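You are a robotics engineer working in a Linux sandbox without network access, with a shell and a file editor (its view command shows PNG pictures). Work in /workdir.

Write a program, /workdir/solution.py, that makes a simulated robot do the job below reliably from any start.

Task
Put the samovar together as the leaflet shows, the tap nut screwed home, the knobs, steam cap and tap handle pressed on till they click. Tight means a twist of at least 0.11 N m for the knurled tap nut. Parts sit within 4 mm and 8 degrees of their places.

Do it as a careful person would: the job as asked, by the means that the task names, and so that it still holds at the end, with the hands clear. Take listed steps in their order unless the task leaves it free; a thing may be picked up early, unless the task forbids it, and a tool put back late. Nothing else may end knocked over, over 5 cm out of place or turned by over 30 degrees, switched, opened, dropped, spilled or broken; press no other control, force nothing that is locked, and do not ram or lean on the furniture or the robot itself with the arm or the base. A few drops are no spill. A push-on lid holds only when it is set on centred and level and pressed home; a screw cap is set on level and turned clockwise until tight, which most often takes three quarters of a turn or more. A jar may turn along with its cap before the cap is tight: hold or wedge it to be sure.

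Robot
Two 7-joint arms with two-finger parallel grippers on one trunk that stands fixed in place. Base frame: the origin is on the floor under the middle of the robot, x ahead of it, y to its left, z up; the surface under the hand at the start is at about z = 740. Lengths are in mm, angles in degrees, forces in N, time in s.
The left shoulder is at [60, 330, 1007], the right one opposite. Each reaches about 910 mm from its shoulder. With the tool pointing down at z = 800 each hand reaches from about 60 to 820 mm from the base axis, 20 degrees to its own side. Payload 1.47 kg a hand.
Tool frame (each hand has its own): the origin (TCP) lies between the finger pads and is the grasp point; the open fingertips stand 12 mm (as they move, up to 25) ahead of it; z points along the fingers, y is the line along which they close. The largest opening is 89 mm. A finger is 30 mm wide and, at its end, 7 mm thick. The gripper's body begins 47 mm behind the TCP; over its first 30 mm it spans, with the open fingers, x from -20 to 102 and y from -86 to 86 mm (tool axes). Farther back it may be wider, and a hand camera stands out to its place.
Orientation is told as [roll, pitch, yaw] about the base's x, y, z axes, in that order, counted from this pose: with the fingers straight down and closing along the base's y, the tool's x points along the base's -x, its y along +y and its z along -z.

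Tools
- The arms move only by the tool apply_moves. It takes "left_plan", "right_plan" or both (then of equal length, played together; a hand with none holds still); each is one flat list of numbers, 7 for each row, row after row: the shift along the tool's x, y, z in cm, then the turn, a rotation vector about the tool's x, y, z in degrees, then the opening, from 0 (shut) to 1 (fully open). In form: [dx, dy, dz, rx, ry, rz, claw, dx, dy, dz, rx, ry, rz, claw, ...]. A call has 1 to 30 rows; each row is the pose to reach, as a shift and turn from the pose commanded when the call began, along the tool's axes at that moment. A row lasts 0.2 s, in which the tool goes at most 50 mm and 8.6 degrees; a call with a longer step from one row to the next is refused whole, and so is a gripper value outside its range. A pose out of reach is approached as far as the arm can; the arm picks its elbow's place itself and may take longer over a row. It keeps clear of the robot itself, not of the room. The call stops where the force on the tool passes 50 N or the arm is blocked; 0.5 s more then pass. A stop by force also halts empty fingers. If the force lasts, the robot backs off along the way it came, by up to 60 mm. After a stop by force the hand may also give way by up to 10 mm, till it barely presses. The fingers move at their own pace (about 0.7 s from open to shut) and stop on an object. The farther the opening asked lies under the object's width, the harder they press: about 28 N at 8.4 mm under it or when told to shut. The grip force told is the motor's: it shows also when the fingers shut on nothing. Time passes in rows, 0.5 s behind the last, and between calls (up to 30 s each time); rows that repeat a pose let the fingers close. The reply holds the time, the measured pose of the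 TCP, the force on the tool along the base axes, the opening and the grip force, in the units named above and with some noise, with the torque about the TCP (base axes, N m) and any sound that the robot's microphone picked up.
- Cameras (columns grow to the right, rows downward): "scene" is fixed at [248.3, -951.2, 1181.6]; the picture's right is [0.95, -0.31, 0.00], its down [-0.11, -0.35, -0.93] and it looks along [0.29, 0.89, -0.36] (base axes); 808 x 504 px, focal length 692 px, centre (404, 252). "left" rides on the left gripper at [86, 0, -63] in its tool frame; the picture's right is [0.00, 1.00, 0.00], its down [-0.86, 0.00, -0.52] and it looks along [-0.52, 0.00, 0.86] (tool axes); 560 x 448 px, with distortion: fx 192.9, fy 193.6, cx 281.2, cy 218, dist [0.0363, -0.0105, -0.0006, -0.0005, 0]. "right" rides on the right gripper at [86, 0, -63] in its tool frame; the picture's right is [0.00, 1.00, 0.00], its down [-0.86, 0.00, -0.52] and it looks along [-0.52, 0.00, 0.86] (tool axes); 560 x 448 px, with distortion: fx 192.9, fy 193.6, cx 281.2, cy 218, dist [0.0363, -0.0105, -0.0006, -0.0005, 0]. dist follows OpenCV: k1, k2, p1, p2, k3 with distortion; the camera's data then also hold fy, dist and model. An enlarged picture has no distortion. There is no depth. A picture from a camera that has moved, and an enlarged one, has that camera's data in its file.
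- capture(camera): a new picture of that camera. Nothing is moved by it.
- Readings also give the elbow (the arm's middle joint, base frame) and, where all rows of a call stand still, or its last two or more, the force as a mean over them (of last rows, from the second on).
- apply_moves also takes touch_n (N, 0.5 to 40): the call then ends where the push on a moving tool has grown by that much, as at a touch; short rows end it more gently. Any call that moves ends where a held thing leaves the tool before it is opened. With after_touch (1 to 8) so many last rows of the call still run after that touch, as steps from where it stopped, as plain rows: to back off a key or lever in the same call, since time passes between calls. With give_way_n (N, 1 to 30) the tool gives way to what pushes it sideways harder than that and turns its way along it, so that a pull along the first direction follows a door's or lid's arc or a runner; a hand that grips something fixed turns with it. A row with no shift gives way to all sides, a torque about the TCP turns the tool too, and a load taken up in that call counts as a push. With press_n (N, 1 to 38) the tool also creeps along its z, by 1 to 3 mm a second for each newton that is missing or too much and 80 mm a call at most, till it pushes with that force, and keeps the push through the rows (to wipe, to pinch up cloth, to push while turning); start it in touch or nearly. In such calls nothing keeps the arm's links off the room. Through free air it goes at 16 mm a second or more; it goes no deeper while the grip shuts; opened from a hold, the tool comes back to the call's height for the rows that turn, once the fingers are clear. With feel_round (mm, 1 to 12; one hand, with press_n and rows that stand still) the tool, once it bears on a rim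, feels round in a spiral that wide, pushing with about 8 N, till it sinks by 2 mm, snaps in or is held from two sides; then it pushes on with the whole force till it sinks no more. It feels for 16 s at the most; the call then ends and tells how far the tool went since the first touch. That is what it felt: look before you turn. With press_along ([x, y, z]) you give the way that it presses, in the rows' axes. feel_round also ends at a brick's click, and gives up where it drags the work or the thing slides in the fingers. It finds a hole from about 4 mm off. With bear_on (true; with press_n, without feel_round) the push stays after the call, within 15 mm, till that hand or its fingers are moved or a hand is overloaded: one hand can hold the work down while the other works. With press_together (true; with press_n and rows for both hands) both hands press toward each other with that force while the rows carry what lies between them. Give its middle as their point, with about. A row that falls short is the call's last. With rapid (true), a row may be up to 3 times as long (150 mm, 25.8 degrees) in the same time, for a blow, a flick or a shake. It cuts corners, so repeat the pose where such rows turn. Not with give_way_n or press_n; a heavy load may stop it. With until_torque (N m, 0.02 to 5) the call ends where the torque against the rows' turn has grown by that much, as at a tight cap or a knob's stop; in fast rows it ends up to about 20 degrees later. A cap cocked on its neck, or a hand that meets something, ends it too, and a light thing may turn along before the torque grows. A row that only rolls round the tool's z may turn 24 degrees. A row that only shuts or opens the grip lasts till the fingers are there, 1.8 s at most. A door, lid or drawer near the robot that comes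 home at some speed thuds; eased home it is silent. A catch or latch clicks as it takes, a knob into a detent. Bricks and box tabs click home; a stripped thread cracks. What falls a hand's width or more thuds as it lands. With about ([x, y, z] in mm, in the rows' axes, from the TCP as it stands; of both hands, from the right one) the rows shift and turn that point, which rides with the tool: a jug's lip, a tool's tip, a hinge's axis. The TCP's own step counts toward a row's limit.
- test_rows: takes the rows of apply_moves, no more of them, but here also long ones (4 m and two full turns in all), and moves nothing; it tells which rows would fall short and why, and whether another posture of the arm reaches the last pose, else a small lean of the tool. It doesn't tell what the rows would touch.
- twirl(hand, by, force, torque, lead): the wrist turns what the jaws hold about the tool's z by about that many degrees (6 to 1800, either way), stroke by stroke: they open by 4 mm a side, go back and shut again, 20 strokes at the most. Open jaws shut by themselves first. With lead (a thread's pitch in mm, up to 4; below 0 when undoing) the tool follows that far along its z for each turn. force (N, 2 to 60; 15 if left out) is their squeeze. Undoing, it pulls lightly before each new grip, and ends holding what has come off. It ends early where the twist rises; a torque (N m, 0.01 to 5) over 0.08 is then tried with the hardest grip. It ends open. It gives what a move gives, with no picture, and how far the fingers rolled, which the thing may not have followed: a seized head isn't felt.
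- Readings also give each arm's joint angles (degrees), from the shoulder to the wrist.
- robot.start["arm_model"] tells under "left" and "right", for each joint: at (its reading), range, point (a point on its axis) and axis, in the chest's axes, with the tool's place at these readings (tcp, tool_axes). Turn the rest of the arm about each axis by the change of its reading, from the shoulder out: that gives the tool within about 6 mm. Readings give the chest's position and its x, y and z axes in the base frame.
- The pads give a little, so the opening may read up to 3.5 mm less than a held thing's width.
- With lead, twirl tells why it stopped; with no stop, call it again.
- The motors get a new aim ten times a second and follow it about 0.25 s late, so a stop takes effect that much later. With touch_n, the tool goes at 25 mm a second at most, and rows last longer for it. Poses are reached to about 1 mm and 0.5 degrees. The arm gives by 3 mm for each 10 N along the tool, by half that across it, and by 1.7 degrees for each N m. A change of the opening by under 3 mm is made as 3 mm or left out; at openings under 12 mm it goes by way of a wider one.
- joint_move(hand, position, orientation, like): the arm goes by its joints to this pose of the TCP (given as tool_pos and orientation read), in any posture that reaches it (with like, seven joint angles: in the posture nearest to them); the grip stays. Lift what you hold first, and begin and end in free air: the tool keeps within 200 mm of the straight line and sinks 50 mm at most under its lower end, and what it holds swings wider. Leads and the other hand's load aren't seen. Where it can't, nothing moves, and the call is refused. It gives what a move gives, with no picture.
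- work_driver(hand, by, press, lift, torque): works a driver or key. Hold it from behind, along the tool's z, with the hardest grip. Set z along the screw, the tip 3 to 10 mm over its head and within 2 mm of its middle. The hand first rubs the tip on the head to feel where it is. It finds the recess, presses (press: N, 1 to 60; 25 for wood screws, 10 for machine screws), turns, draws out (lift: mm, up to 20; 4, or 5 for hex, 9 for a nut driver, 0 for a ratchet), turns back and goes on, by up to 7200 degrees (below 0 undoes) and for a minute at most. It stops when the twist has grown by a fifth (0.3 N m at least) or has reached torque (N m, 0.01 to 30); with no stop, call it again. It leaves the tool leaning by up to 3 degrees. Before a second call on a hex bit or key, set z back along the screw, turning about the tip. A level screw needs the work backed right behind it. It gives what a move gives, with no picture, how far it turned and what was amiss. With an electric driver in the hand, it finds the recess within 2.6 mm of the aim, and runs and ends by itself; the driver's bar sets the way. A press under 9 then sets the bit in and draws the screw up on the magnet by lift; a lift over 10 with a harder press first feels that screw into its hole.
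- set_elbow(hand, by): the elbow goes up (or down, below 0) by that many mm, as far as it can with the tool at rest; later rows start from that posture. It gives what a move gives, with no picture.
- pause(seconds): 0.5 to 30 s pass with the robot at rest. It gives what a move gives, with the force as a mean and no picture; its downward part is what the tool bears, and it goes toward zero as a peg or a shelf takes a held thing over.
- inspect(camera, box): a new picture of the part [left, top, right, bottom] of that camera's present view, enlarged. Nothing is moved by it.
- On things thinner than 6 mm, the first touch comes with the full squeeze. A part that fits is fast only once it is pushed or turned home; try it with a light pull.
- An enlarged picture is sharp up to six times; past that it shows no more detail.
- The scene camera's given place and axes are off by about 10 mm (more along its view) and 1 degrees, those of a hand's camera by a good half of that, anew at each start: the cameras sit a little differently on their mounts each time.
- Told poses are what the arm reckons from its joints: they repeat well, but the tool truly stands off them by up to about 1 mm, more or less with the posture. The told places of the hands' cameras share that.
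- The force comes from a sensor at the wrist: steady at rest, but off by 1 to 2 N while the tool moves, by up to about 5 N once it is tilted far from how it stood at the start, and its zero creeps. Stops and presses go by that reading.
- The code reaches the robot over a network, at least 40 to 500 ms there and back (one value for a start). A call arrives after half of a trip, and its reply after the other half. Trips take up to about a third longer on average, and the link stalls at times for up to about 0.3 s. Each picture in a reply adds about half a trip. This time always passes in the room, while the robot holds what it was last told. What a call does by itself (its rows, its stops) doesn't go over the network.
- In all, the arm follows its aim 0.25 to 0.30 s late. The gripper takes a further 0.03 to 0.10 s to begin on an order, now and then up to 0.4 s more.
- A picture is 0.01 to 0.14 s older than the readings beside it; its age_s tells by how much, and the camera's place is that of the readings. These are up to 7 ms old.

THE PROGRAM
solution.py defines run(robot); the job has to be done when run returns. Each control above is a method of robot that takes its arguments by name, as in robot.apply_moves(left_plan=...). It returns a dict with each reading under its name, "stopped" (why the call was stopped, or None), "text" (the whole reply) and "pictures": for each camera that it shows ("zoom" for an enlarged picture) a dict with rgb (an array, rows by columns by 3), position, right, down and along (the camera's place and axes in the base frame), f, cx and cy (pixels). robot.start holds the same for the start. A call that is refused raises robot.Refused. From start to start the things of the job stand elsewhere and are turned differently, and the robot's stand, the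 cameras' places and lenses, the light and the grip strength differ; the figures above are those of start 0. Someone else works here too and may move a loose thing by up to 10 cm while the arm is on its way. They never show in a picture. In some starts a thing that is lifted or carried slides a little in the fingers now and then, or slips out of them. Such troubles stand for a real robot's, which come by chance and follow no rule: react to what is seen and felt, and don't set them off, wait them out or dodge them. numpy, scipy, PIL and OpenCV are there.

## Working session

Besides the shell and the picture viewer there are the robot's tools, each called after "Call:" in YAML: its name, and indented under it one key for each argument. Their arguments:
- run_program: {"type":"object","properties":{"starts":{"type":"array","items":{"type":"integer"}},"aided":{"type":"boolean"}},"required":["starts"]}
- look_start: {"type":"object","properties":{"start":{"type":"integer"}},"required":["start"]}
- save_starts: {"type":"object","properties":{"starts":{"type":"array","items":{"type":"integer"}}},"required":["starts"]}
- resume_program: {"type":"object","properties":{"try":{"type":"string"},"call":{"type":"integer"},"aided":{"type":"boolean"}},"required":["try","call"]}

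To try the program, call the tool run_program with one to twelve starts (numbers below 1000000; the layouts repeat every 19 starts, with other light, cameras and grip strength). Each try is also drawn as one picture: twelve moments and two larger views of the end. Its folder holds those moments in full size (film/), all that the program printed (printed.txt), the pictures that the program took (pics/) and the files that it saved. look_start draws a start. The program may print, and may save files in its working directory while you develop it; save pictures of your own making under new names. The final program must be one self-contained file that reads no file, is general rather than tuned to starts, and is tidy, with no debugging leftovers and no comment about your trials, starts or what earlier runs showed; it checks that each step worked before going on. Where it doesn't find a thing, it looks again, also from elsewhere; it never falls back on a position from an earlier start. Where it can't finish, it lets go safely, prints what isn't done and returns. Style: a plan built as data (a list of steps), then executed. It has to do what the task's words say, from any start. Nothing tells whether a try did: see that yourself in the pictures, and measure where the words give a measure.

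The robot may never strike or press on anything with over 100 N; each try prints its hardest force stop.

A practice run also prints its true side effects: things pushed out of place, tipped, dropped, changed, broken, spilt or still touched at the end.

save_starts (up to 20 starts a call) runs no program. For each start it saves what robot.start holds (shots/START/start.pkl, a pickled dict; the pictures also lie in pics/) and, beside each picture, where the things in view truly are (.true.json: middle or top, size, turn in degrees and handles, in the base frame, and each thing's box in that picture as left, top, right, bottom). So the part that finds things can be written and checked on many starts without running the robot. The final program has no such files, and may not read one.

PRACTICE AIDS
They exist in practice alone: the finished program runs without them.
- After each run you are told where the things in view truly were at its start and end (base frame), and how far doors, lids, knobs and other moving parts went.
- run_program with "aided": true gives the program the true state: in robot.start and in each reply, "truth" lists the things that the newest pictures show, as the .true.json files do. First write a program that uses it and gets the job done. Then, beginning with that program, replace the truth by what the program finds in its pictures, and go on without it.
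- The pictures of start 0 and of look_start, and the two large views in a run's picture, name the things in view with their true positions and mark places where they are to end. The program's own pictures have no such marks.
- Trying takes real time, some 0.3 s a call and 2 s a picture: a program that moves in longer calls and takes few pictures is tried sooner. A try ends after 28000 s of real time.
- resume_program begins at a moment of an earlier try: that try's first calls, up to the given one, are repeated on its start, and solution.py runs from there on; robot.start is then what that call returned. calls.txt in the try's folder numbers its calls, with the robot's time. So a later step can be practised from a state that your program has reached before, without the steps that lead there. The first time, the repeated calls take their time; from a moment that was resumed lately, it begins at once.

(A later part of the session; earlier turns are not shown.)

Call:
run_program:
  starts: [224,228,232,201,203,206,208,211]
  aided: true

```text
start 224: the program ran to its end; ended at 171 s after 74 calls; force stops 0; side effects: samovar bowl is still touched; picture: runs/033_start224/film.png
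truly, at the start (base frame, mm): samovar body middle [410.0, -2.0, 815.0], turned -89.0 degrees; copper drip bowl middle [442.0, -230.0, 757.0], turned -90.0 degrees; tap cone middle [432.0, -399.0, 767.0], turned 97.0 degrees; wooden handle grip middle [241.0, -193.0, 749.0], turned -30.0 degrees; wooden handle grip middle [315.0, -235.0, 754.0], turned -90.0 degrees; copper fire tube middle [537.0, 252.0, 814.0], turned 64.0 degrees; charcoal basket middle [505.0, -185.0, 782.0], turned -90.0 degrees; samovar lid middle [359.0, 426.0, 759.0], turned 55.0 degrees; samovar crown middle [329.0, 252.0, 765.0], turned 68.0 degrees; china teapot middle [507.0, 388.0, 779.0], turned -93.0 degrees; tea strainer middle [505.0, -270.0, 766.0], turned -90.0 degrees; china teapot lid middle [505.0, -360.0, 759.0], turned -90.0 degrees; knurled tap nut middle [310.0, -349.0, 750.0], turned -5.0 degrees; tap handle middle [445.0, -325.0, 751.0], turned 156.0 degrees; black lid knob middle [374.0, -198.0, 755.0], turned -64.0 degrees; black lid knob middle [306.0, -275.0, 755.0], turned 162.0 degrees
truly, at the end (base frame, mm): samovar body middle [410.0, -2.0, 815.0], turned -89.0 degrees; copper drip bowl middle [441.0, -231.0, 773.0], turned -90.0 degrees; tap cone middle [432.0, -399.0, 767.0], turned 97.0 degrees; wooden handle grip middle [241.0, -193.0, 749.0], turned -30.0 degrees; wooden handle grip middle [315.0, -235.0, 754.0], turned -90.0 degrees; copper fire tube middle [537.0, 252.0, 814.0], turned 64.0 degrees; charcoal basket middle [505.0, -185.0, 782.0], turned -90.0 degrees; samovar lid middle [359.0, 426.0, 759.0], turned 55.0 degrees; samovar crown middle [329.0, 252.0, 765.0], turned 68.0 degrees; china teapot middle [507.0, 388.0, 779.0], turned -93.0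 degrees; tea strainer middle [505.0, -270.0, 766.0], turned -90.0 degrees; china teapot lid middle [505.0, -360.0, 759.0], turned -90.0 degrees; knurled tap nut middle [310.0, -349.0, 750.0], turned -5.0 degrees; tap handle middle [445.0, -325.0, 751.0], turned 156.0 degrees; black lid knob middle [374.0, -198.0, 755.0], turned -64.0 degrees; black lid knob middle [306.0, -275.0, 755.0], turned 162.0 degrees
 ~~~~~~~~~~^^^^^^^^^^^^^^^^^^^^^^^^^^^
  File "solution.py", line 2042, in bring
    seen |= self.see_base(step, hand.look_at(rim) if step.aside else self.look_ahead(step, hand))
                                                                     ~~~~~~~~~~~~~~~^^^^^^^^^^^^
  File "solution.py", line 2051, in look_ahead
    self.follow_slide(hand, view)
    ~~~~~~~~~~~~~~~~~^^^^^^^^^^^^
  File "solution.py", line 2344, in f
    try: r=g(self,*a,**k)
           ~^^^^^^^^^^^^^
  File "solution.py", line 2020, in follow_slide
    score = settle(slid, [view], spread, others, 14.0, (down,), yaws(angle, 4, across), pads)
TypeError: settle() takes from 3 to 4 positional arguments but 8 were given

Given up: settle() takes from 3 to 4 positional arguments but 8 were given.  Not done: drip bowl, tap cone, tap nut, tap handle, grip, grip, fire tube, basket, lid, steam cap, knob, knob, crown, teapot, strainer, teapot lid.
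run
    assembly.withdraw()
    ~~~~~~~~~~~~~~~~~^^
  File "solution.py", line 1863, in withdraw
    self.persist(self.put_by, hand)
    ~~~~~~~~~~~~^^^^^^^^^^^^^^^^^^^
  File "solution.py", line 1818, in persist
    return action(*arguments)
  File "solution.py", line 2344, in f
    try: r=g(self,*a,**k)
           ~^^^^^^^^^^^^^
  File "solution.py", line 2141, in put_by
    self.put_down(hand, goal)
    ~~~~~~~~~~~~~^^^^^^^^^^^^
  File "solution.py", line 2123, in put_down
    self.follow_slide(hand, hand.look_at(thing.cloud))
    ~~~~~~~~~~~~~~~~~^^^^^^^^^^^^^^^^^^^^^^^^^^^^^^^^^
  File "solution.py", line 2344, in f
    try: r=g(self,*a,**k)
           ~^^^^^^^^^^^^^
  File "solution.py", line 2020, in follow_slide
    score = settle(slid, [view], spread, others, 14.0, (down,), yaws(angle, 4, across), pads)
TypeError: settle() takes from 3 to 4 positional arguments but 8 were given

start 228: the program ran to its end; ended at 189 s after 73 calls; force stops 0; side effects: samovar bowl is still touched; picture: runs/033_start228/film.png
truly, at the start (base frame, mm): samovar body middle [562.0, 38.0, 815.0], turned 178.0 degrees; copper drip bowl middle [542.0, -230.0, 757.0], turned -90.0 degrees; tap cone middle [509.0, -292.0, 767.0], turned 15.0 degrees; wooden handle grip middle [401.0, -180.0, 755.0], turned -120.0 degrees; wooden handle grip middle [415.0, -235.0, 754.0], turned -90.0 degrees; copper fire tube middle [557.0, 254.0, 814.0], turned -29.0 degrees; charcoal basket middle [635.0, -355.0, 782.0], turned 36.0 degrees; samovar lid middle [447.0, 395.0, 759.0], turned -91.0 degrees; samovar crown middle [406.0, 245.0, 765.0], turned -117.0 degrees; china teapot middle [623.0, 400.0, 779.0], turned 7.0 degrees; tea strainer middle [629.0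, -274.0, 766.0], turned -177.0 degrees; china teapot lid middle [395.0, -329.0, 759.0], turned 94.0 degrees; knurled tap nut middle [477.0, -230.0, 750.0], turned -115.0 degrees; tap handle middle [483.0, -336.0, 751.0], turned 119.0 degrees; black lid knob middle [336.0, -327.0, 751.0], turned 75.0 degrees; black lid knob middle [427.0, -397.0, 755.0], turned 29.0 degrees
truly, at the end (base frame, mm): samovar body middle [562.0, 38.0, 815.0], turned 178.0 degrees; copper drip bowl middle [543.0, -231.0, 772.0], turned -90.0 degrees; tap cone middle [509.0, -292.0, 767.0], turned 15.0 degrees; wooden handle grip middle [401.0, -180.0, 755.0], turned -120.0 degrees; wooden handle grip middle [415.0, -235.0, 754.0], turned -90.0 degrees; copper fire tube middle [557.0, 254.0, 814.0], turned -29.0 degrees; charcoal basket middle [635.0, -355.0, 782.0], turned 36.0 degrees; samovar lid middle [447.0, 395.0, 759.0], turned -91.0 degrees; samovar crown middle [406.0, 245.0, 765.0], turned -117.0 degrees; china teapot middle [623.0, 400.0, 779.0], turned 7.0 degrees; tea strainer middle [629.0, -274.0, 766.0], turned -177.0 degrees; china teapot lid middle [395.0, -329.0, 759.0], turned 94.0 degrees; knurled tap nut middle [477.0, -230.0, 750.0], turned -115.0 degrees; tap handle middle [483.0, -336.0, 751.0], turned 119.0 degrees; black lid knob middle [336.0, -327.0, 751.0], turned 75.0 degrees; black lid knob middle [427.0, -397.0, 755.0], turned 29.0 degrees
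 ~~~~~~~~~~^^^^^^^^^^^^^^^^^^^^^^^^^^^
  File "solution.py", line 2042, in bring
    seen |= self.see_base(step, hand.look_at(rim) if step.aside else self.look_ahead(step, hand))
                                                                     ~~~~~~~~~~~~~~~^^^^^^^^^^^^
  File "solution.py", line 2051, in look_ahead
    self.follow_slide(hand, view)
    ~~~~~~~~~~~~~~~~~^^^^^^^^^^^^
  File "solution.py", line 2344, in f
    try: r=g(self,*a,**k)
           ~^^^^^^^^^^^^^
  File "solution.py", line 2020, in follow_slide
    score = settle(slid, [view], spread, others, 14.0, (down,), yaws(angle, 4, across), pads)
TypeError: settle() takes from 3 to 4 positional arguments but 8 were given

Given up: settle() takes from 3 to 4 positional arguments but 8 were given.  Not done: drip bowl, tap cone, tap nut, tap handle, grip, grip, fire tube, basket, lid, steam cap, knob, knob, crown, teapot, strainer, teapot lid.
run
    assembly.withdraw()
    ~~~~~~~~~~~~~~~~~^^
  File "solution.py", line 1863, in withdraw
    self.persist(self.put_by, hand)
    ~~~~~~~~~~~~^^^^^^^^^^^^^^^^^^^
  File "solution.py", line 1818, in persist
    return action(*arguments)
  File "solution.py", line 2344, in f
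    try: r=g(self,*a,**k)
           ~^^^^^^^^^^^^^
  File "solution.py", line 2141, in put_by
    self.put_down(hand, goal)
    ~~~~~~~~~~~~~^^^^^^^^^^^^
  File "solution.py", line 2123, in put_down
    self.follow_slide(hand, hand.look_at(thing.cloud))
    ~~~~~~~~~~~~~~~~~^^^^^^^^^^^^^^^^^^^^^^^^^^^^^^^^^
  File "solution.py", line 2344, in f
    try: r=g(self,*a,**k)
           ~^^^^^^^^^^^^^
  File "solution.py", line 2020, in follow_slide
    score = settle(slid, [view], spread, others, 14.0, (down,), yaws(angle, 4, across), pads)
TypeError: settle() takes from 3 to 4 positional arguments but 8 were given

start 232: the program ran to its end; ended at 171 s after 73 calls; force stops 0; side effects: samovar bowl is still touched; picture: runs/033_start232/film.png
truly, at the start (base frame, mm): samovar body middle [397.0, -98.0, 815.0], turned -91.0 degrees; copper drip bowl middle [435.0, -341.0, 757.0], turned 92.0 degrees; tap cone middle [429.0, -485.0, 767.0], turned -2.0 degrees; wooden handle grip middle [284.0, -403.0, 753.0], turned 6.0 degrees; wooden handle grip middle [284.0, -315.0, 753.0], turned 134.0 degrees; copper fire tube middle [462.0, 136.0, 814.0], turned -22.0 degrees; charcoal basket middle [505.0, -285.0, 782.0], turned -90.0 degrees; samovar lid middle [369.0, 291.0, 759.0], turned -94.0 degrees; samovar crown middle [359.0, 156.0, 765.0], turned -94.0 degrees; china teapot middle [515.0, 270.0, 779.0], turned -94.0 degrees; tea strainer middle [525.0, -361.0, 766.0], turned -25.0 degrees; china teapot lid middle [505.0, -460.0, 759.0], turned -90.0 degrees; knurled tap nut middle [317.0, -496.0, 750.0], turned -33.0 degrees; tap handle middle [333.0, -420.0, 751.0], turned 114.0 degrees; black lid knob middle [380.0, -280.0,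 755.0], turned -90.0 degrees; black lid knob middle [372.0, -347.0, 755.0], turned -17.0 degrees
truly, at the end (base frame, mm): samovar body middle [397.0, -98.0, 815.0], turned -91.0 degrees; copper drip bowl middle [435.0, -340.0, 772.0], turned 91.0 degrees; tap cone middle [429.0, -485.0, 767.0], turned -2.0 degrees; wooden handle grip middle [284.0, -403.0, 753.0], turned 6.0 degrees; wooden handle grip middle [284.0, -315.0, 753.0], turned 134.0 degrees; copper fire tube middle [462.0, 136.0, 814.0], turned -22.0 degrees; charcoal basket middle [505.0, -285.0, 782.0], turned -90.0 degrees; samovar lid middle [369.0, 291.0, 759.0], turned -94.0 degrees; samovar crown middle [359.0, 156.0, 765.0], turned -94.0 degrees; china teapot middle [515.0, 270.0, 779.0], turned -94.0 degrees; tea strainer middle [525.0, -361.0, 766.0], turned -25.0 degrees; china teapot lid middle [505.0, -460.0, 759.0], turned -90.0 degrees; knurled tap nut middle [317.0, -496.0, 750.0], turned -33.0 degrees; tap handle middle [333.0, -420.0, 751.0], turned 114.0 degrees; black lid knob middle [380.0, -280.0, 755.0], turned -90.0 degrees; black lid knob middle [372.0, -347.0, 755.0], turned -17.0 degrees
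 ~~~~~~~~~~^^^^^^^^^^^^^^^^^^^^^^^^^^^
  File "solution.py", line 2042, in bring
    seen |= self.see_base(step, hand.look_at(rim) if step.aside else self.look_ahead(step, hand))
                                                                     ~~~~~~~~~~~~~~~^^^^^^^^^^^^
  File "solution.py", line 2051, in look_ahead
    self.follow_slide(hand, view)
    ~~~~~~~~~~~~~~~~~^^^^^^^^^^^^
  File "solution.py", line 2344, in f
    try: r=g(self,*a,**k)
           ~^^^^^^^^^^^^^
  File "solution.py", line 2020, in follow_slide
    score = settle(slid, [view], spread, others, 14.0, (down,), yaws(angle, 4, across), pads)
TypeError: settle() takes from 3 to 4 positional arguments but 8 were given

Given up: settle() takes from 3 to 4 positional arguments but 8 were given.  Not done: drip bowl, tap cone, tap nut, tap handle, grip, grip, fire tube, basket, lid, steam cap, knob, knob, crown, teapot, strainer, teapot lid.
run
    assembly.withdraw()
    ~~~~~~~~~~~~~~~~~^^
  File "solution.py", line 1863, in withdraw
    self.persist(self.put_by, hand)
    ~~~~~~~~~~~~^^^^^^^^^^^^^^^^^^^
  File "solution.py", line 1818, in persist
    return action(*arguments)
  File "solution.py", line 2344, in f
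    try: r=g(self,*a,**k)
           ~^^^^^^^^^^^^^
  File "solution.py", line 2141, in put_by
    self.put_down(hand, goal)
    ~~~~~~~~~~~~~^^^^^^^^^^^^
  File "solution.py", line 2123, in put_down
    self.follow_slide(hand, hand.look_at(thing.cloud))
    ~~~~~~~~~~~~~~~~~^^^^^^^^^^^^^^^^^^^^^^^^^^^^^^^^^
  File "solution.py", line 2344, in f
    try: r=g(self,*a,**k)
           ~^^^^^^^^^^^^^
  File "solution.py", line 2020, in follow_slide
    score = settle(slid, [view], spread, others, 14.0, (down,), yaws(angle, 4, across), pads)
TypeError: settle() takes from 3 to 4 positional arguments but 8 were given

start 201: the program ran to its end; ended at 305 s after 151 calls; force stops 0; side effects: samovar bowl is still touched; picture: runs/033_start201/film.png
truly, at the start (base frame, mm): samovar body middle [610.0, -19.0, 815.0], turned 174.0 degrees; copper drip bowl middle [592.0, -280.0, 757.0], turned -90.0 degrees; tap cone middle [471.0, -454.0, 767.0], turned 119.0 degrees; wooden handle grip middle [465.0, -230.0, 754.0], turned -90.0 degrees; wooden handle grip middle [465.0, -285.0, 754.0], turned -90.0 degrees; copper fire tube middle [610.0, 196.0, 814.0], turned -59.0 degrees; charcoal basket middle [657.0, -257.0, 782.0], turned 72.0 degrees; samovar lid middle [498.0, 340.0, 759.0], turned -90.0 degrees; samovar crown middle [449.0, 183.0, 765.0], turned 3.0 degrees; china teapot middle [665.0, 340.0, 779.0], turned -32.0 degrees; tea strainer middle [655.0, -320.0, 766.0], turned -90.0 degrees; china teapot lid middle [655.0, -410.0, 759.0], turned -90.0 degrees; knurled tap nut middle [461.0, -324.0, 750.0], turned 47.0 degrees; tap handle middle [536.0, -337.0, 751.0], turned 139.0 degrees; black lid knob middle [387.0, -328.0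, 751.0], turned 141.0 degrees; black lid knob middle [579.0, -356.0, 755.0], turned 12.0 degrees
truly, at the end (base frame, mm): samovar body middle [610.0, -19.0, 815.0], turned 174.0 degrees; copper drip bowl middle [516.0, -414.0, 772.0], turned -120.0 degrees; tap cone middle [471.0, -454.0, 767.0], turned 119.0 degrees; wooden handle grip middle [465.0, -230.0, 754.0], turned -90.0 degrees; wooden handle grip middle [465.0, -285.0, 754.0], turned -90.0 degrees; copper fire tube middle [610.0, 196.0, 814.0], turned -59.0 degrees; charcoal basket middle [595.0, -161.0, 781.0], turned 64.0 degrees; samovar lid middle [498.0, 340.0, 759.0], turned -90.0 degrees; samovar crown middle [449.0, 183.0, 765.0], turned 3.0 degrees; china teapot middle [665.0, 340.0, 779.0], turned -32.0 degrees; tea strainer middle [655.0, -320.0, 766.0], turned -90.0 degrees; china teapot lid middle [655.0, -410.0, 759.0], turned -90.0 degrees; knurled tap nut middle [461.0, -324.0, 750.0], turned 47.0 degrees; tap handle middle [536.0, -337.0, 751.0], turned 139.0 degrees; black lid knob middle [387.0, -328.0, 751.0], turned 141.0 degrees; black lid knob middle [579.0, -356.0, 755.0], turned 12.0 degrees
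ction(*arguments)
  File "solution.py", line 2392, in again
    t=A.part_for(step); log('!! lies',name,'lean %.0f'%t.lean,local(b.body.frame,t.centre)); return A.way_for(step,t)
                                                                                                    ~~~~~~~~~^^^^^^^^
  File "solution.py", line 1950, in way_for
    self.put_down(transfer.hand, transfer.goal)
    ~~~~~~~~~~~~~^^^^^^^^^^^^^^^^^^^^^^^^^^^^^^
  File "solution.py", line 2123, in put_down
    self.follow_slide(hand, hand.look_at(thing.cloud))
    ~~~~~~~~~~~~~~~~~^^^^^^^^^^^^^^^^^^^^^^^^^^^^^^^^^
  File "solution.py", line 2344, in f
    try: r=g(self,*a,**k)
           ~^^^^^^^^^^^^^
  File "solution.py", line 2020, in follow_slide
    score = settle(slid, [view], spread, others, 14.0, (down,), yaws(angle, 4, across), pads)
TypeError: settle() takes from 3 to 4 positional arguments but 8 were given

start 203: the program ran to its end; ended at 398 s after 170 calls; force stops 0; side effects: samovar knob is still touched; picture: runs/033_start203/film.png
truly, at the start (base frame, mm): samovar body middle [462.0, 75.0, 815.0], turned 82.0 degrees; copper drip bowl middle [488.0, -175.0, 757.0], turned -90.0 degrees; tap cone middle [482.0, -283.0, 767.0], turned 9.0 degrees; wooden handle grip middle [321.0, -273.0, 753.0], turned -6.0 degrees; wooden handle grip middle [393.0, -282.0, 753.0], turned 5.0 degrees; copper fire tube middle [565.0, 308.0, 814.0], turned -175.0 degrees; charcoal basket middle [569.0, -141.0, 782.0], turned 146.0 degrees; samovar lid middle [399.0, 417.0, 759.0], turned -87.0 degrees; samovar crown middle [365.0, 282.0, 765.0], turned 168.0 degrees; china teapot middle [576.0, 396.0, 779.0], turned 3.0 degrees; tea strainer middle [551.0, -215.0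, 766.0], turned -90.0 degrees; china teapot lid middle [552.0, -305.0, 759.0], turned -90.0 degrees; knurled tap nut middle [348.0, -342.0, 750.0], turned -123.0 degrees; tap handle middle [343.0, -200.0, 751.0], turned 40.0 degrees; black lid knob middle [320.0, -123.0, 755.0], turned 72.0 degrees; black lid knob middle [466.0, -319.0, 755.0], turned 15.0 degrees
truly, at the end (base frame, mm): samovar body middle [462.0, 75.0, 815.0], turned 82.0 degrees; copper drip bowl middle [488.0, -175.0, 757.0], turned -90.0 degrees; tap cone middle [482.0, -283.0, 767.0], turned 9.0 degrees; wooden handle grip middle [323.0, -273.0, 753.0], turned -6.0 degrees; wooden handle grip middle [395.0, -282.0, 753.0], turned 5.0 degrees; copper fire tube middle [565.0, 308.0, 814.0], turned -175.0 degrees; charcoal basket middle [569.0, -141.0, 782.0], turned 146.0 degrees; samovar lid middle [399.0, 417.0, 759.0], turned -87.0 degrees; samovar crown middle [365.0, 282.0, 765.0], turned 168.0 degrees; china teapot middle [576.0, 396.0, 779.0], turned 3.0 degrees; tea strainer middle [551.0, -215.0, 766.0], turned -90.0 degrees; china teapot lid middle [552.0, -305.0, 759.0], turned -90.0 degrees; knurled tap nut middle [348.0, -342.0, 750.0], turned -123.0 degrees; tap handle middle [343.0, -200.0, 751.0], turned 40.0 degrees; black lid knob middle [692.0, 214.0, 771.0], turned -79.0 degrees; black lid knob middle [466.0, -319.0, 755.0], turned 15.0 degrees
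ction(*arguments)
  File "solution.py", line 2392, in again
    t=A.part_for(step); log('!! lies',name,'lean %.0f'%t.lean,local(b.body.frame,t.centre)); return A.way_for(step,t)
                                                                                                    ~~~~~~~~~^^^^^^^^
  File "solution.py", line 1950, in way_for
    self.put_down(transfer.hand, transfer.goal)
    ~~~~~~~~~~~~~^^^^^^^^^^^^^^^^^^^^^^^^^^^^^^
  File "solution.py", line 2123, in put_down
    self.follow_slide(hand, hand.look_at(thing.cloud))
    ~~~~~~~~~~~~~~~~~^^^^^^^^^^^^^^^^^^^^^^^^^^^^^^^^^
  File "solution.py", line 2344, in f
    try: r=g(self,*a,**k)
           ~^^^^^^^^^^^^^
  File "solution.py", line 2020, in follow_slide
    score = settle(slid, [view], spread, others, 14.0, (down,), yaws(angle, 4, across), pads)
TypeError: settle() takes from 3 to 4 positional arguments but 8 were given

start 206: the program ran to its end; ended at 1587 s after 814 calls; force stops 0; side effects: samovar cock on the floor; samovar cover on the floor; samovar grip is still touched; picture: runs/033_start206/film.png
truly, at the start (base frame, mm): samovar body middle [457.0, 80.0, 815.0], turned 96.0 degrees; copper drip bowl middle [473.0, -172.0, 757.0], turned 132.0 degrees; tap cone middle [407.0, -208.0, 767.0], turned 80.0 degrees; wooden handle grip middle [342.0, -104.0, 753.0], turned 115.0 degrees; wooden handle grip middle [337.0, -222.0, 753.0], turned -102.0 degrees; copper fire tube middle [491.0, 300.0, 814.0], turned -20.0 degrees; charcoal basket middle [585.0, -116.0, 782.0], turned -61.0 degrees; samovar lid middle [400.0, 443.0, 759.0], turned -89.0 degrees; samovar crown middle [403.0, 308.0, 765.0], turned -89.0 degrees; china teapot middle [547.0, 437.0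, 779.0], turned -89.0 degrees; tea strainer middle [555.0, -220.0, 766.0], turned -90.0 degrees; china teapot lid middle [561.0, -298.0, 759.0], turned 96.0 degrees; knurled tap nut middle [492.0, -253.0, 750.0], turned -144.0 degrees; tap handle middle [445.0, -335.0, 751.0], turned -106.0 degrees; black lid knob middle [289.0, -308.0, 751.0], turned -148.0 degrees; black lid knob middle [350.0, -306.0, 755.0], turned -30.0 degrees
truly, at the end (base frame, mm): samovar body middle [457.0, 80.0, 815.0], turned 96.0 degrees; copper drip bowl middle [473.0, -172.0, 757.0], turned 132.0 degrees; tap cone middle [179.0, 305.0, 7.0], turned 129.0 degrees; wooden handle grip middle [507.0, -24.0, 764.0], turned 128.0 degrees; wooden handle grip middle [337.0, -221.0, 753.0], turned -102.0 degrees; copper fire tube middle [491.0, 300.0, 814.0], turned -20.0 degrees; charcoal basket middle [585.0, -116.0, 782.0], turned -61.0 degrees; samovar lid middle [400.0, 443.0, 759.0], turned -89.0 degrees; samovar crown middle [403.0, 308.0, 765.0], turned -89.0 degrees; china teapot middle [547.0, 437.0, 779.0], turned -89.0 degrees; tea strainer middle [569.0, -285.0, 766.0], turned -91.0 degrees; china teapot lid middle [1175.0, 563.0, 14.0], turned -68.0 degrees; knurled tap nut middle [492.0, -253.0, 750.0], turned -144.0 degrees; tap handle middle [445.0, -335.0, 751.0], turned -106.0 degrees; black lid knob middle [289.0, -308.0, 751.0], turned -148.0 degrees; black lid knob middle [330.0, 17.0, 750.0], turned -180.0 degrees
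Trouble: the teapot lid is not to be seen
Trouble: the teapot lid is not to be seen
Trouble: the teapot lid is not to be seen
FAILED teapot lid the teapot lid is not to be seen
Trouble: the tap cone is not to be seen
Trouble: the tap cone is not to be seen
Trouble: the tap cone is not to be seen
FAILED tap cone the tap cone is not to be seen
ction(*arguments)
  File "solution.py", line 2392, in again
    t=A.part_for(step); log('!! lies',name,'lean %.0f'%t.lean,local(b.body.frame,t.centre)); return A.way_for(step,t)
                                                                                                    ~~~~~~~~~^^^^^^^^
  File "solution.py", line 1950, in way_for
    self.put_down(transfer.hand, transfer.goal)
    ~~~~~~~~~~~~~^^^^^^^^^^^^^^^^^^^^^^^^^^^^^^
  File "solution.py", line 2123, in put_down
    self.follow_slide(hand, hand.look_at(thing.cloud))
    ~~~~~~~~~~~~~~~~~^^^^^^^^^^^^^^^^^^^^^^^^^^^^^^^^^
  File "solution.py", line 2344, in f
    try: r=g(self,*a,**k)
           ~^^^^^^^^^^^^^
  File "solution.py", line 2020, in follow_slide
    score = settle(slid, [view], spread, others, 14.0, (down,), yaws(angle, 4, across), pads)
TypeError: settle() takes from 3 to 4 positional arguments but 8 were given

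start 208: the program ran to its end; ended at 1801 s after 882 calls; force stops 0; side effects: samovar basket on the floor; samovar gland is still touched; picture: runs/033_start208/film.png
truly, at the start (base frame, mm): samovar body middle [416.0, -30.0, 815.0], turned -88.0 degrees; copper drip bowl middle [411.0, -291.0, 757.0], turned -2.0 degrees; tap cone middle [404.0, -449.0, 767.0], turned -136.0 degrees; wooden handle grip middle [315.0, -230.0, 754.0], turned -90.0 degrees; wooden handle grip middle [315.0, -285.0, 754.0], turned -90.0 degrees; copper fire tube middle [530.0, 189.0, 814.0], turned -94.0 degrees; charcoal basket middle [505.0, -235.0, 782.0], turned -90.0 degrees; samovar lid middle [353.0, 334.0, 759.0], turned -91.0 degrees; samovar crown middle [338.0, 183.0, 765.0], turned 45.0 degrees; china teapot middle [522.0, 345.0, 779.0], turned 145.0 degrees; tea strainer middle [505.0, -320.0, 766.0], turned -90.0 degrees; china teapot lid middle [505.0, -410.0, 759.0], turned -90.0 degrees; knurled tap nut middle [367.0, -355.0, 750.0], turned -112.0 degrees; tap handle middle [447.0, -381.0, 751.0], turned -113.0 degrees; black lid knob middle [245.0, -263.0, 751.0], turned -11.0 degrees; black lid knob middle [316.0, -406.0, 755.0], turned -143.0 degrees
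truly, at the end (base frame, mm): samovar body middle [416.0, -30.0, 815.0], turned -88.0 degrees; copper drip bowl middle [409.0, -291.0, 757.0], turned -5.0 degrees; tap cone middle [404.0, -449.0, 767.0], turned -136.0 degrees; wooden handle grip middle [315.0, -230.0, 754.0], turned -90.0 degrees; wooden handle grip middle [315.0, -285.0, 754.0], turned -90.0 degrees; copper fire tube middle [530.0, 189.0, 814.0], turned -94.0 degrees; charcoal basket middle [190.0, 354.0, 18.0], turned -97.0 degrees; samovar lid middle [353.0, 334.0, 759.0], turned -91.0 degrees; samovar crown middle [335.0, 185.0, 765.0], turned 44.0 degrees; china teapot middle [522.0, 345.0, 779.0], turned 145.0 degrees; tea strainer middle [452.0, -315.0, 766.0], turned -101.0 degrees; china teapot lid middle [386.0, 129.0, 761.0], turned 13.0 degrees; knurled tap nut middle [497.0, -325.0, 783.0], turned 145.0 degrees; tap handle middle [447.0, -381.0, 751.0], turned -113.0 degrees; black lid knob middle [429.0, 10.0, 757.0], turned 2.0 degrees; black lid knob middle [316.0, -406.0, 755.0], turned -143.0 degrees
ok steam cap
Trouble: the left hand fell short of its aim
ok teapot lid
Trouble: the basket is no longer where it was
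Trouble: the basket is no longer where it was
Trouble: something is in the fingers' way at the basket
FAILED basket something is in the fingers' way at the basket
Trouble: the knob is not to be seen
Trouble: the knob is not to be seen
Trouble: the knob is not to be seen
FAILED knob the knob is not to be seen
ction(*arguments)
  File "solution.py", line 2392, in again
    t=A.part_for(step); log('!! lies',name,'lean %.0f'%t.lean,local(b.body.frame,t.centre)); return A.way_for(step,t)
                                                                                                    ~~~~~~~~~^^^^^^^^
  File "solution.py", line 1950, in way_for
    self.put_down(transfer.hand, transfer.goal)
    ~~~~~~~~~~~~~^^^^^^^^^^^^^^^^^^^^^^^^^^^^^^
  File "solution.py", line 2123, in put_down
    self.follow_slide(hand, hand.look_at(thing.cloud))
    ~~~~~~~~~~~~~~~~~^^^^^^^^^^^^^^^^^^^^^^^^^^^^^^^^^
  File "solution.py", line 2344, in f
    try: r=g(self,*a,**k)
           ~^^^^^^^^^^^^^
  File "solution.py", line 2020, in follow_slide
    score = settle(slid, [view], spread, others, 14.0, (down,), yaws(angle, 4, across), pads)
TypeError: settle() takes from 3 to 4 positional arguments but 8 were given

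start 211: the program ran to its end; ended at 362 s after 164 calls; force stops 0; side effects: samovar cock is still touched; picture: runs/033_start211/film.png
truly, at the start (base frame, mm): samovar body middle [437.0, 95.0, 815.0], turned -98.0 degrees; copper drip bowl middle [492.0, -180.0, 757.0], turned -90.0 degrees; tap cone middle [384.0, -251.0, 767.0], turned -170.0 degrees; wooden handle grip middle [264.0, -162.0, 749.0], turned 24.0 degrees; wooden handle grip middle [365.0, -185.0, 754.0], turned -90.0 degrees; copper fire tube middle [569.0, 302.0, 814.0], turned -89.0 degrees; charcoal basket middle [516.0, -116.0, 782.0], turned -157.0 degrees; samovar lid middle [410.0, 440.0, 759.0], turned -89.0 degrees; samovar crown middle [448.0, 300.0, 765.0], turned 7.0 degrees; china teapot middle [557.0, 431.0, 779.0], turned -89.0 degrees; tea strainer middle [555.0, -220.0, 766.0], turned -90.0 degrees; china teapot lid middle [527.0, -310.0, 759.0], turned 150.0 degrees; knurled tap nut middle [353.0, -326.0, 750.0], turned 34.0 degrees; tap handle middle [420.0, -355.0, 752.0], turned 24.0 degrees; black lid knob middle [417.0, -136.0, 755.0], turned 156.0 degrees; black lid knob middle [417.0, -241.0, 755.0], turned -19.0 degrees
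truly, at the end (base frame, mm): samovar body middle [437.0, 95.0, 815.0], turned -98.0 degrees; copper drip bowl middle [492.0, -180.0, 757.0], turned -90.0 degrees; tap cone middle [378.0, 188.0, 777.0], turned -167.0 degrees; wooden handle grip middle [264.0, -162.0, 749.0], turned 24.0 degrees; wooden handle grip middle [365.0, -185.0, 754.0], turned -90.0 degrees; copper fire tube middle [569.0, 302.0, 814.0], turned -89.0 degrees; charcoal basket middle [516.0, -116.0, 782.0], turned -157.0 degrees; samovar lid middle [410.0, 440.0, 759.0], turned -89.0 degrees; samovar crown middle [448.0, 300.0, 765.0], turned 7.0 degrees; china teapot middle [557.0, 431.0, 779.0], turned -89.0 degrees; tea strainer middle [555.0, -220.0, 766.0], turned -90.0 degrees; china teapot lid middle [527.0, -310.0, 759.0], turned 150.0 degrees; knurled tap nut middle [353.0, -326.0, 750.0], turned 34.0 degrees; tap handle middle [420.0, -355.0, 752.0], turned 24.0 degrees; black lid knob middle [417.0, -136.0, 755.0], turned 156.0 degrees; black lid knob middle [417.0, -241.0, 755.0], turned -19.0 degrees
ction(*arguments)
  File "solution.py", line 2392, in again
    t=A.part_for(step); log('!! lies',name,'lean %.0f'%t.lean,local(b.body.frame,t.centre)); return A.way_for(step,t)
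                                                                                                    ~~~~~~~~~^^^^^^^^
  File "solution.py", line 1950, in way_for
    self.put_down(transfer.hand, transfer.goal)
    ~~~~~~~~~~~~~^^^^^^^^^^^^^^^^^^^^^^^^^^^^^^
  File "solution.py", line 2123, in put_down
    self.follow_slide(hand, hand.look_at(thing.cloud))
    ~~~~~~~~~~~~~~~~~^^^^^^^^^^^^^^^^^^^^^^^^^^^^^^^^^
  File "solution.py", line 2344, in f
    try: r=g(self,*a,**k)
           ~^^^^^^^^^^^^^
  File "solution.py", line 2020, in follow_slide
    score = settle(slid, [view], spread, others, 14.0, (down,), yaws(angle, 4, across), pads)
TypeError: settle() takes from 3 to 4 positional arguments but 8 were given
```

```bash
cd /workdir && ls && grep -n "settle" src/*.py dev/debug.py | head -40 && wc -l src/*.py
```

```text
build.py
dev
lg
m.py
pics
runs
shots
solution.py
src
src_v1
src_v2
src_v3
src_v4
src_v5
src_v6
src_v7
src_v8
src_v9
start0
t.py
t2.py
v
src/d_search.py:112:def settle(thing, views, spread, others=(), half=4.0, axes=(EX, EY), turns=(np.eye(3),), pivot=None):
src/d_search.py:180:            score = settle(guess, views, spread, others, half=step * 0.7, turns=yaws(0 if standing else 8, 4))
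src/d_search.py:184:                score = settle(guess, views, spread, others, half=1.4, turns=spins)
src/g_bench.py:235:        if settle(seen, views, spread, self.known(*group), half=4.0, turns=yaws(play, 1)) < GLIMPSED:
src/g_bench.py:245:        if samovar.frame is None or settle(samovar, views, spread, loose, half=6.0, turns=yaws(4, 1)) < least:
src/g_bench.py:286:                score = settle(seen, views, ANY_WAY, others, half=5.0, turns=turns)
src/g_bench.py:307:            settle(thing, views, ANY_WAY, others, half=0.7, turns=yaws(180, 1.5, thing.frame[:3, 2]))
src/i_job.py:179:        if settle(seen, [hand.look_at(thing.cloud, 14.0)], spread, bench.known(thing), half=2 * doubt) < FOUND:
src/i_job.py:197:                 and settle(seen, [view], spread, bench.known(thing), half=doubt) > least)
src/i_job.py:224:                score = settle(slid, [view], spread, others, 14.0, (down,), yaws(angle, 4, across), pads)
src/i_job.py:304:        score = settle(thing, [view], [2, 2, 0.3, 1, 1, 3], bench.known(thing), half=3.0,
src/i_job.py:456:            if np.mean([settle(thing, views, [2, 2, 0.3, 0.01, 0.01, 1], others) for thing in seen]) < FOUND:
dev/debug.py:36:_settle=settle
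dev/debug.py:37:def settle(thing,views,spread,others=(),**k):
dev/debug.py:38:    b=thing.frame; s=_settle(thing,views,spread,others,**k); who=sys._getframe(1).f_code.co_name
   275 src/a_geometry.py
    73 src/b_parts.py
   285 src/c_vision.py
   212 src/d_search.py
   204 src/e_hand.py
    83 src/f_plan.py
   369 src/g_bench.py
   295 src/h_grasp.py
   476 src/i_job.py
  2272 total
```

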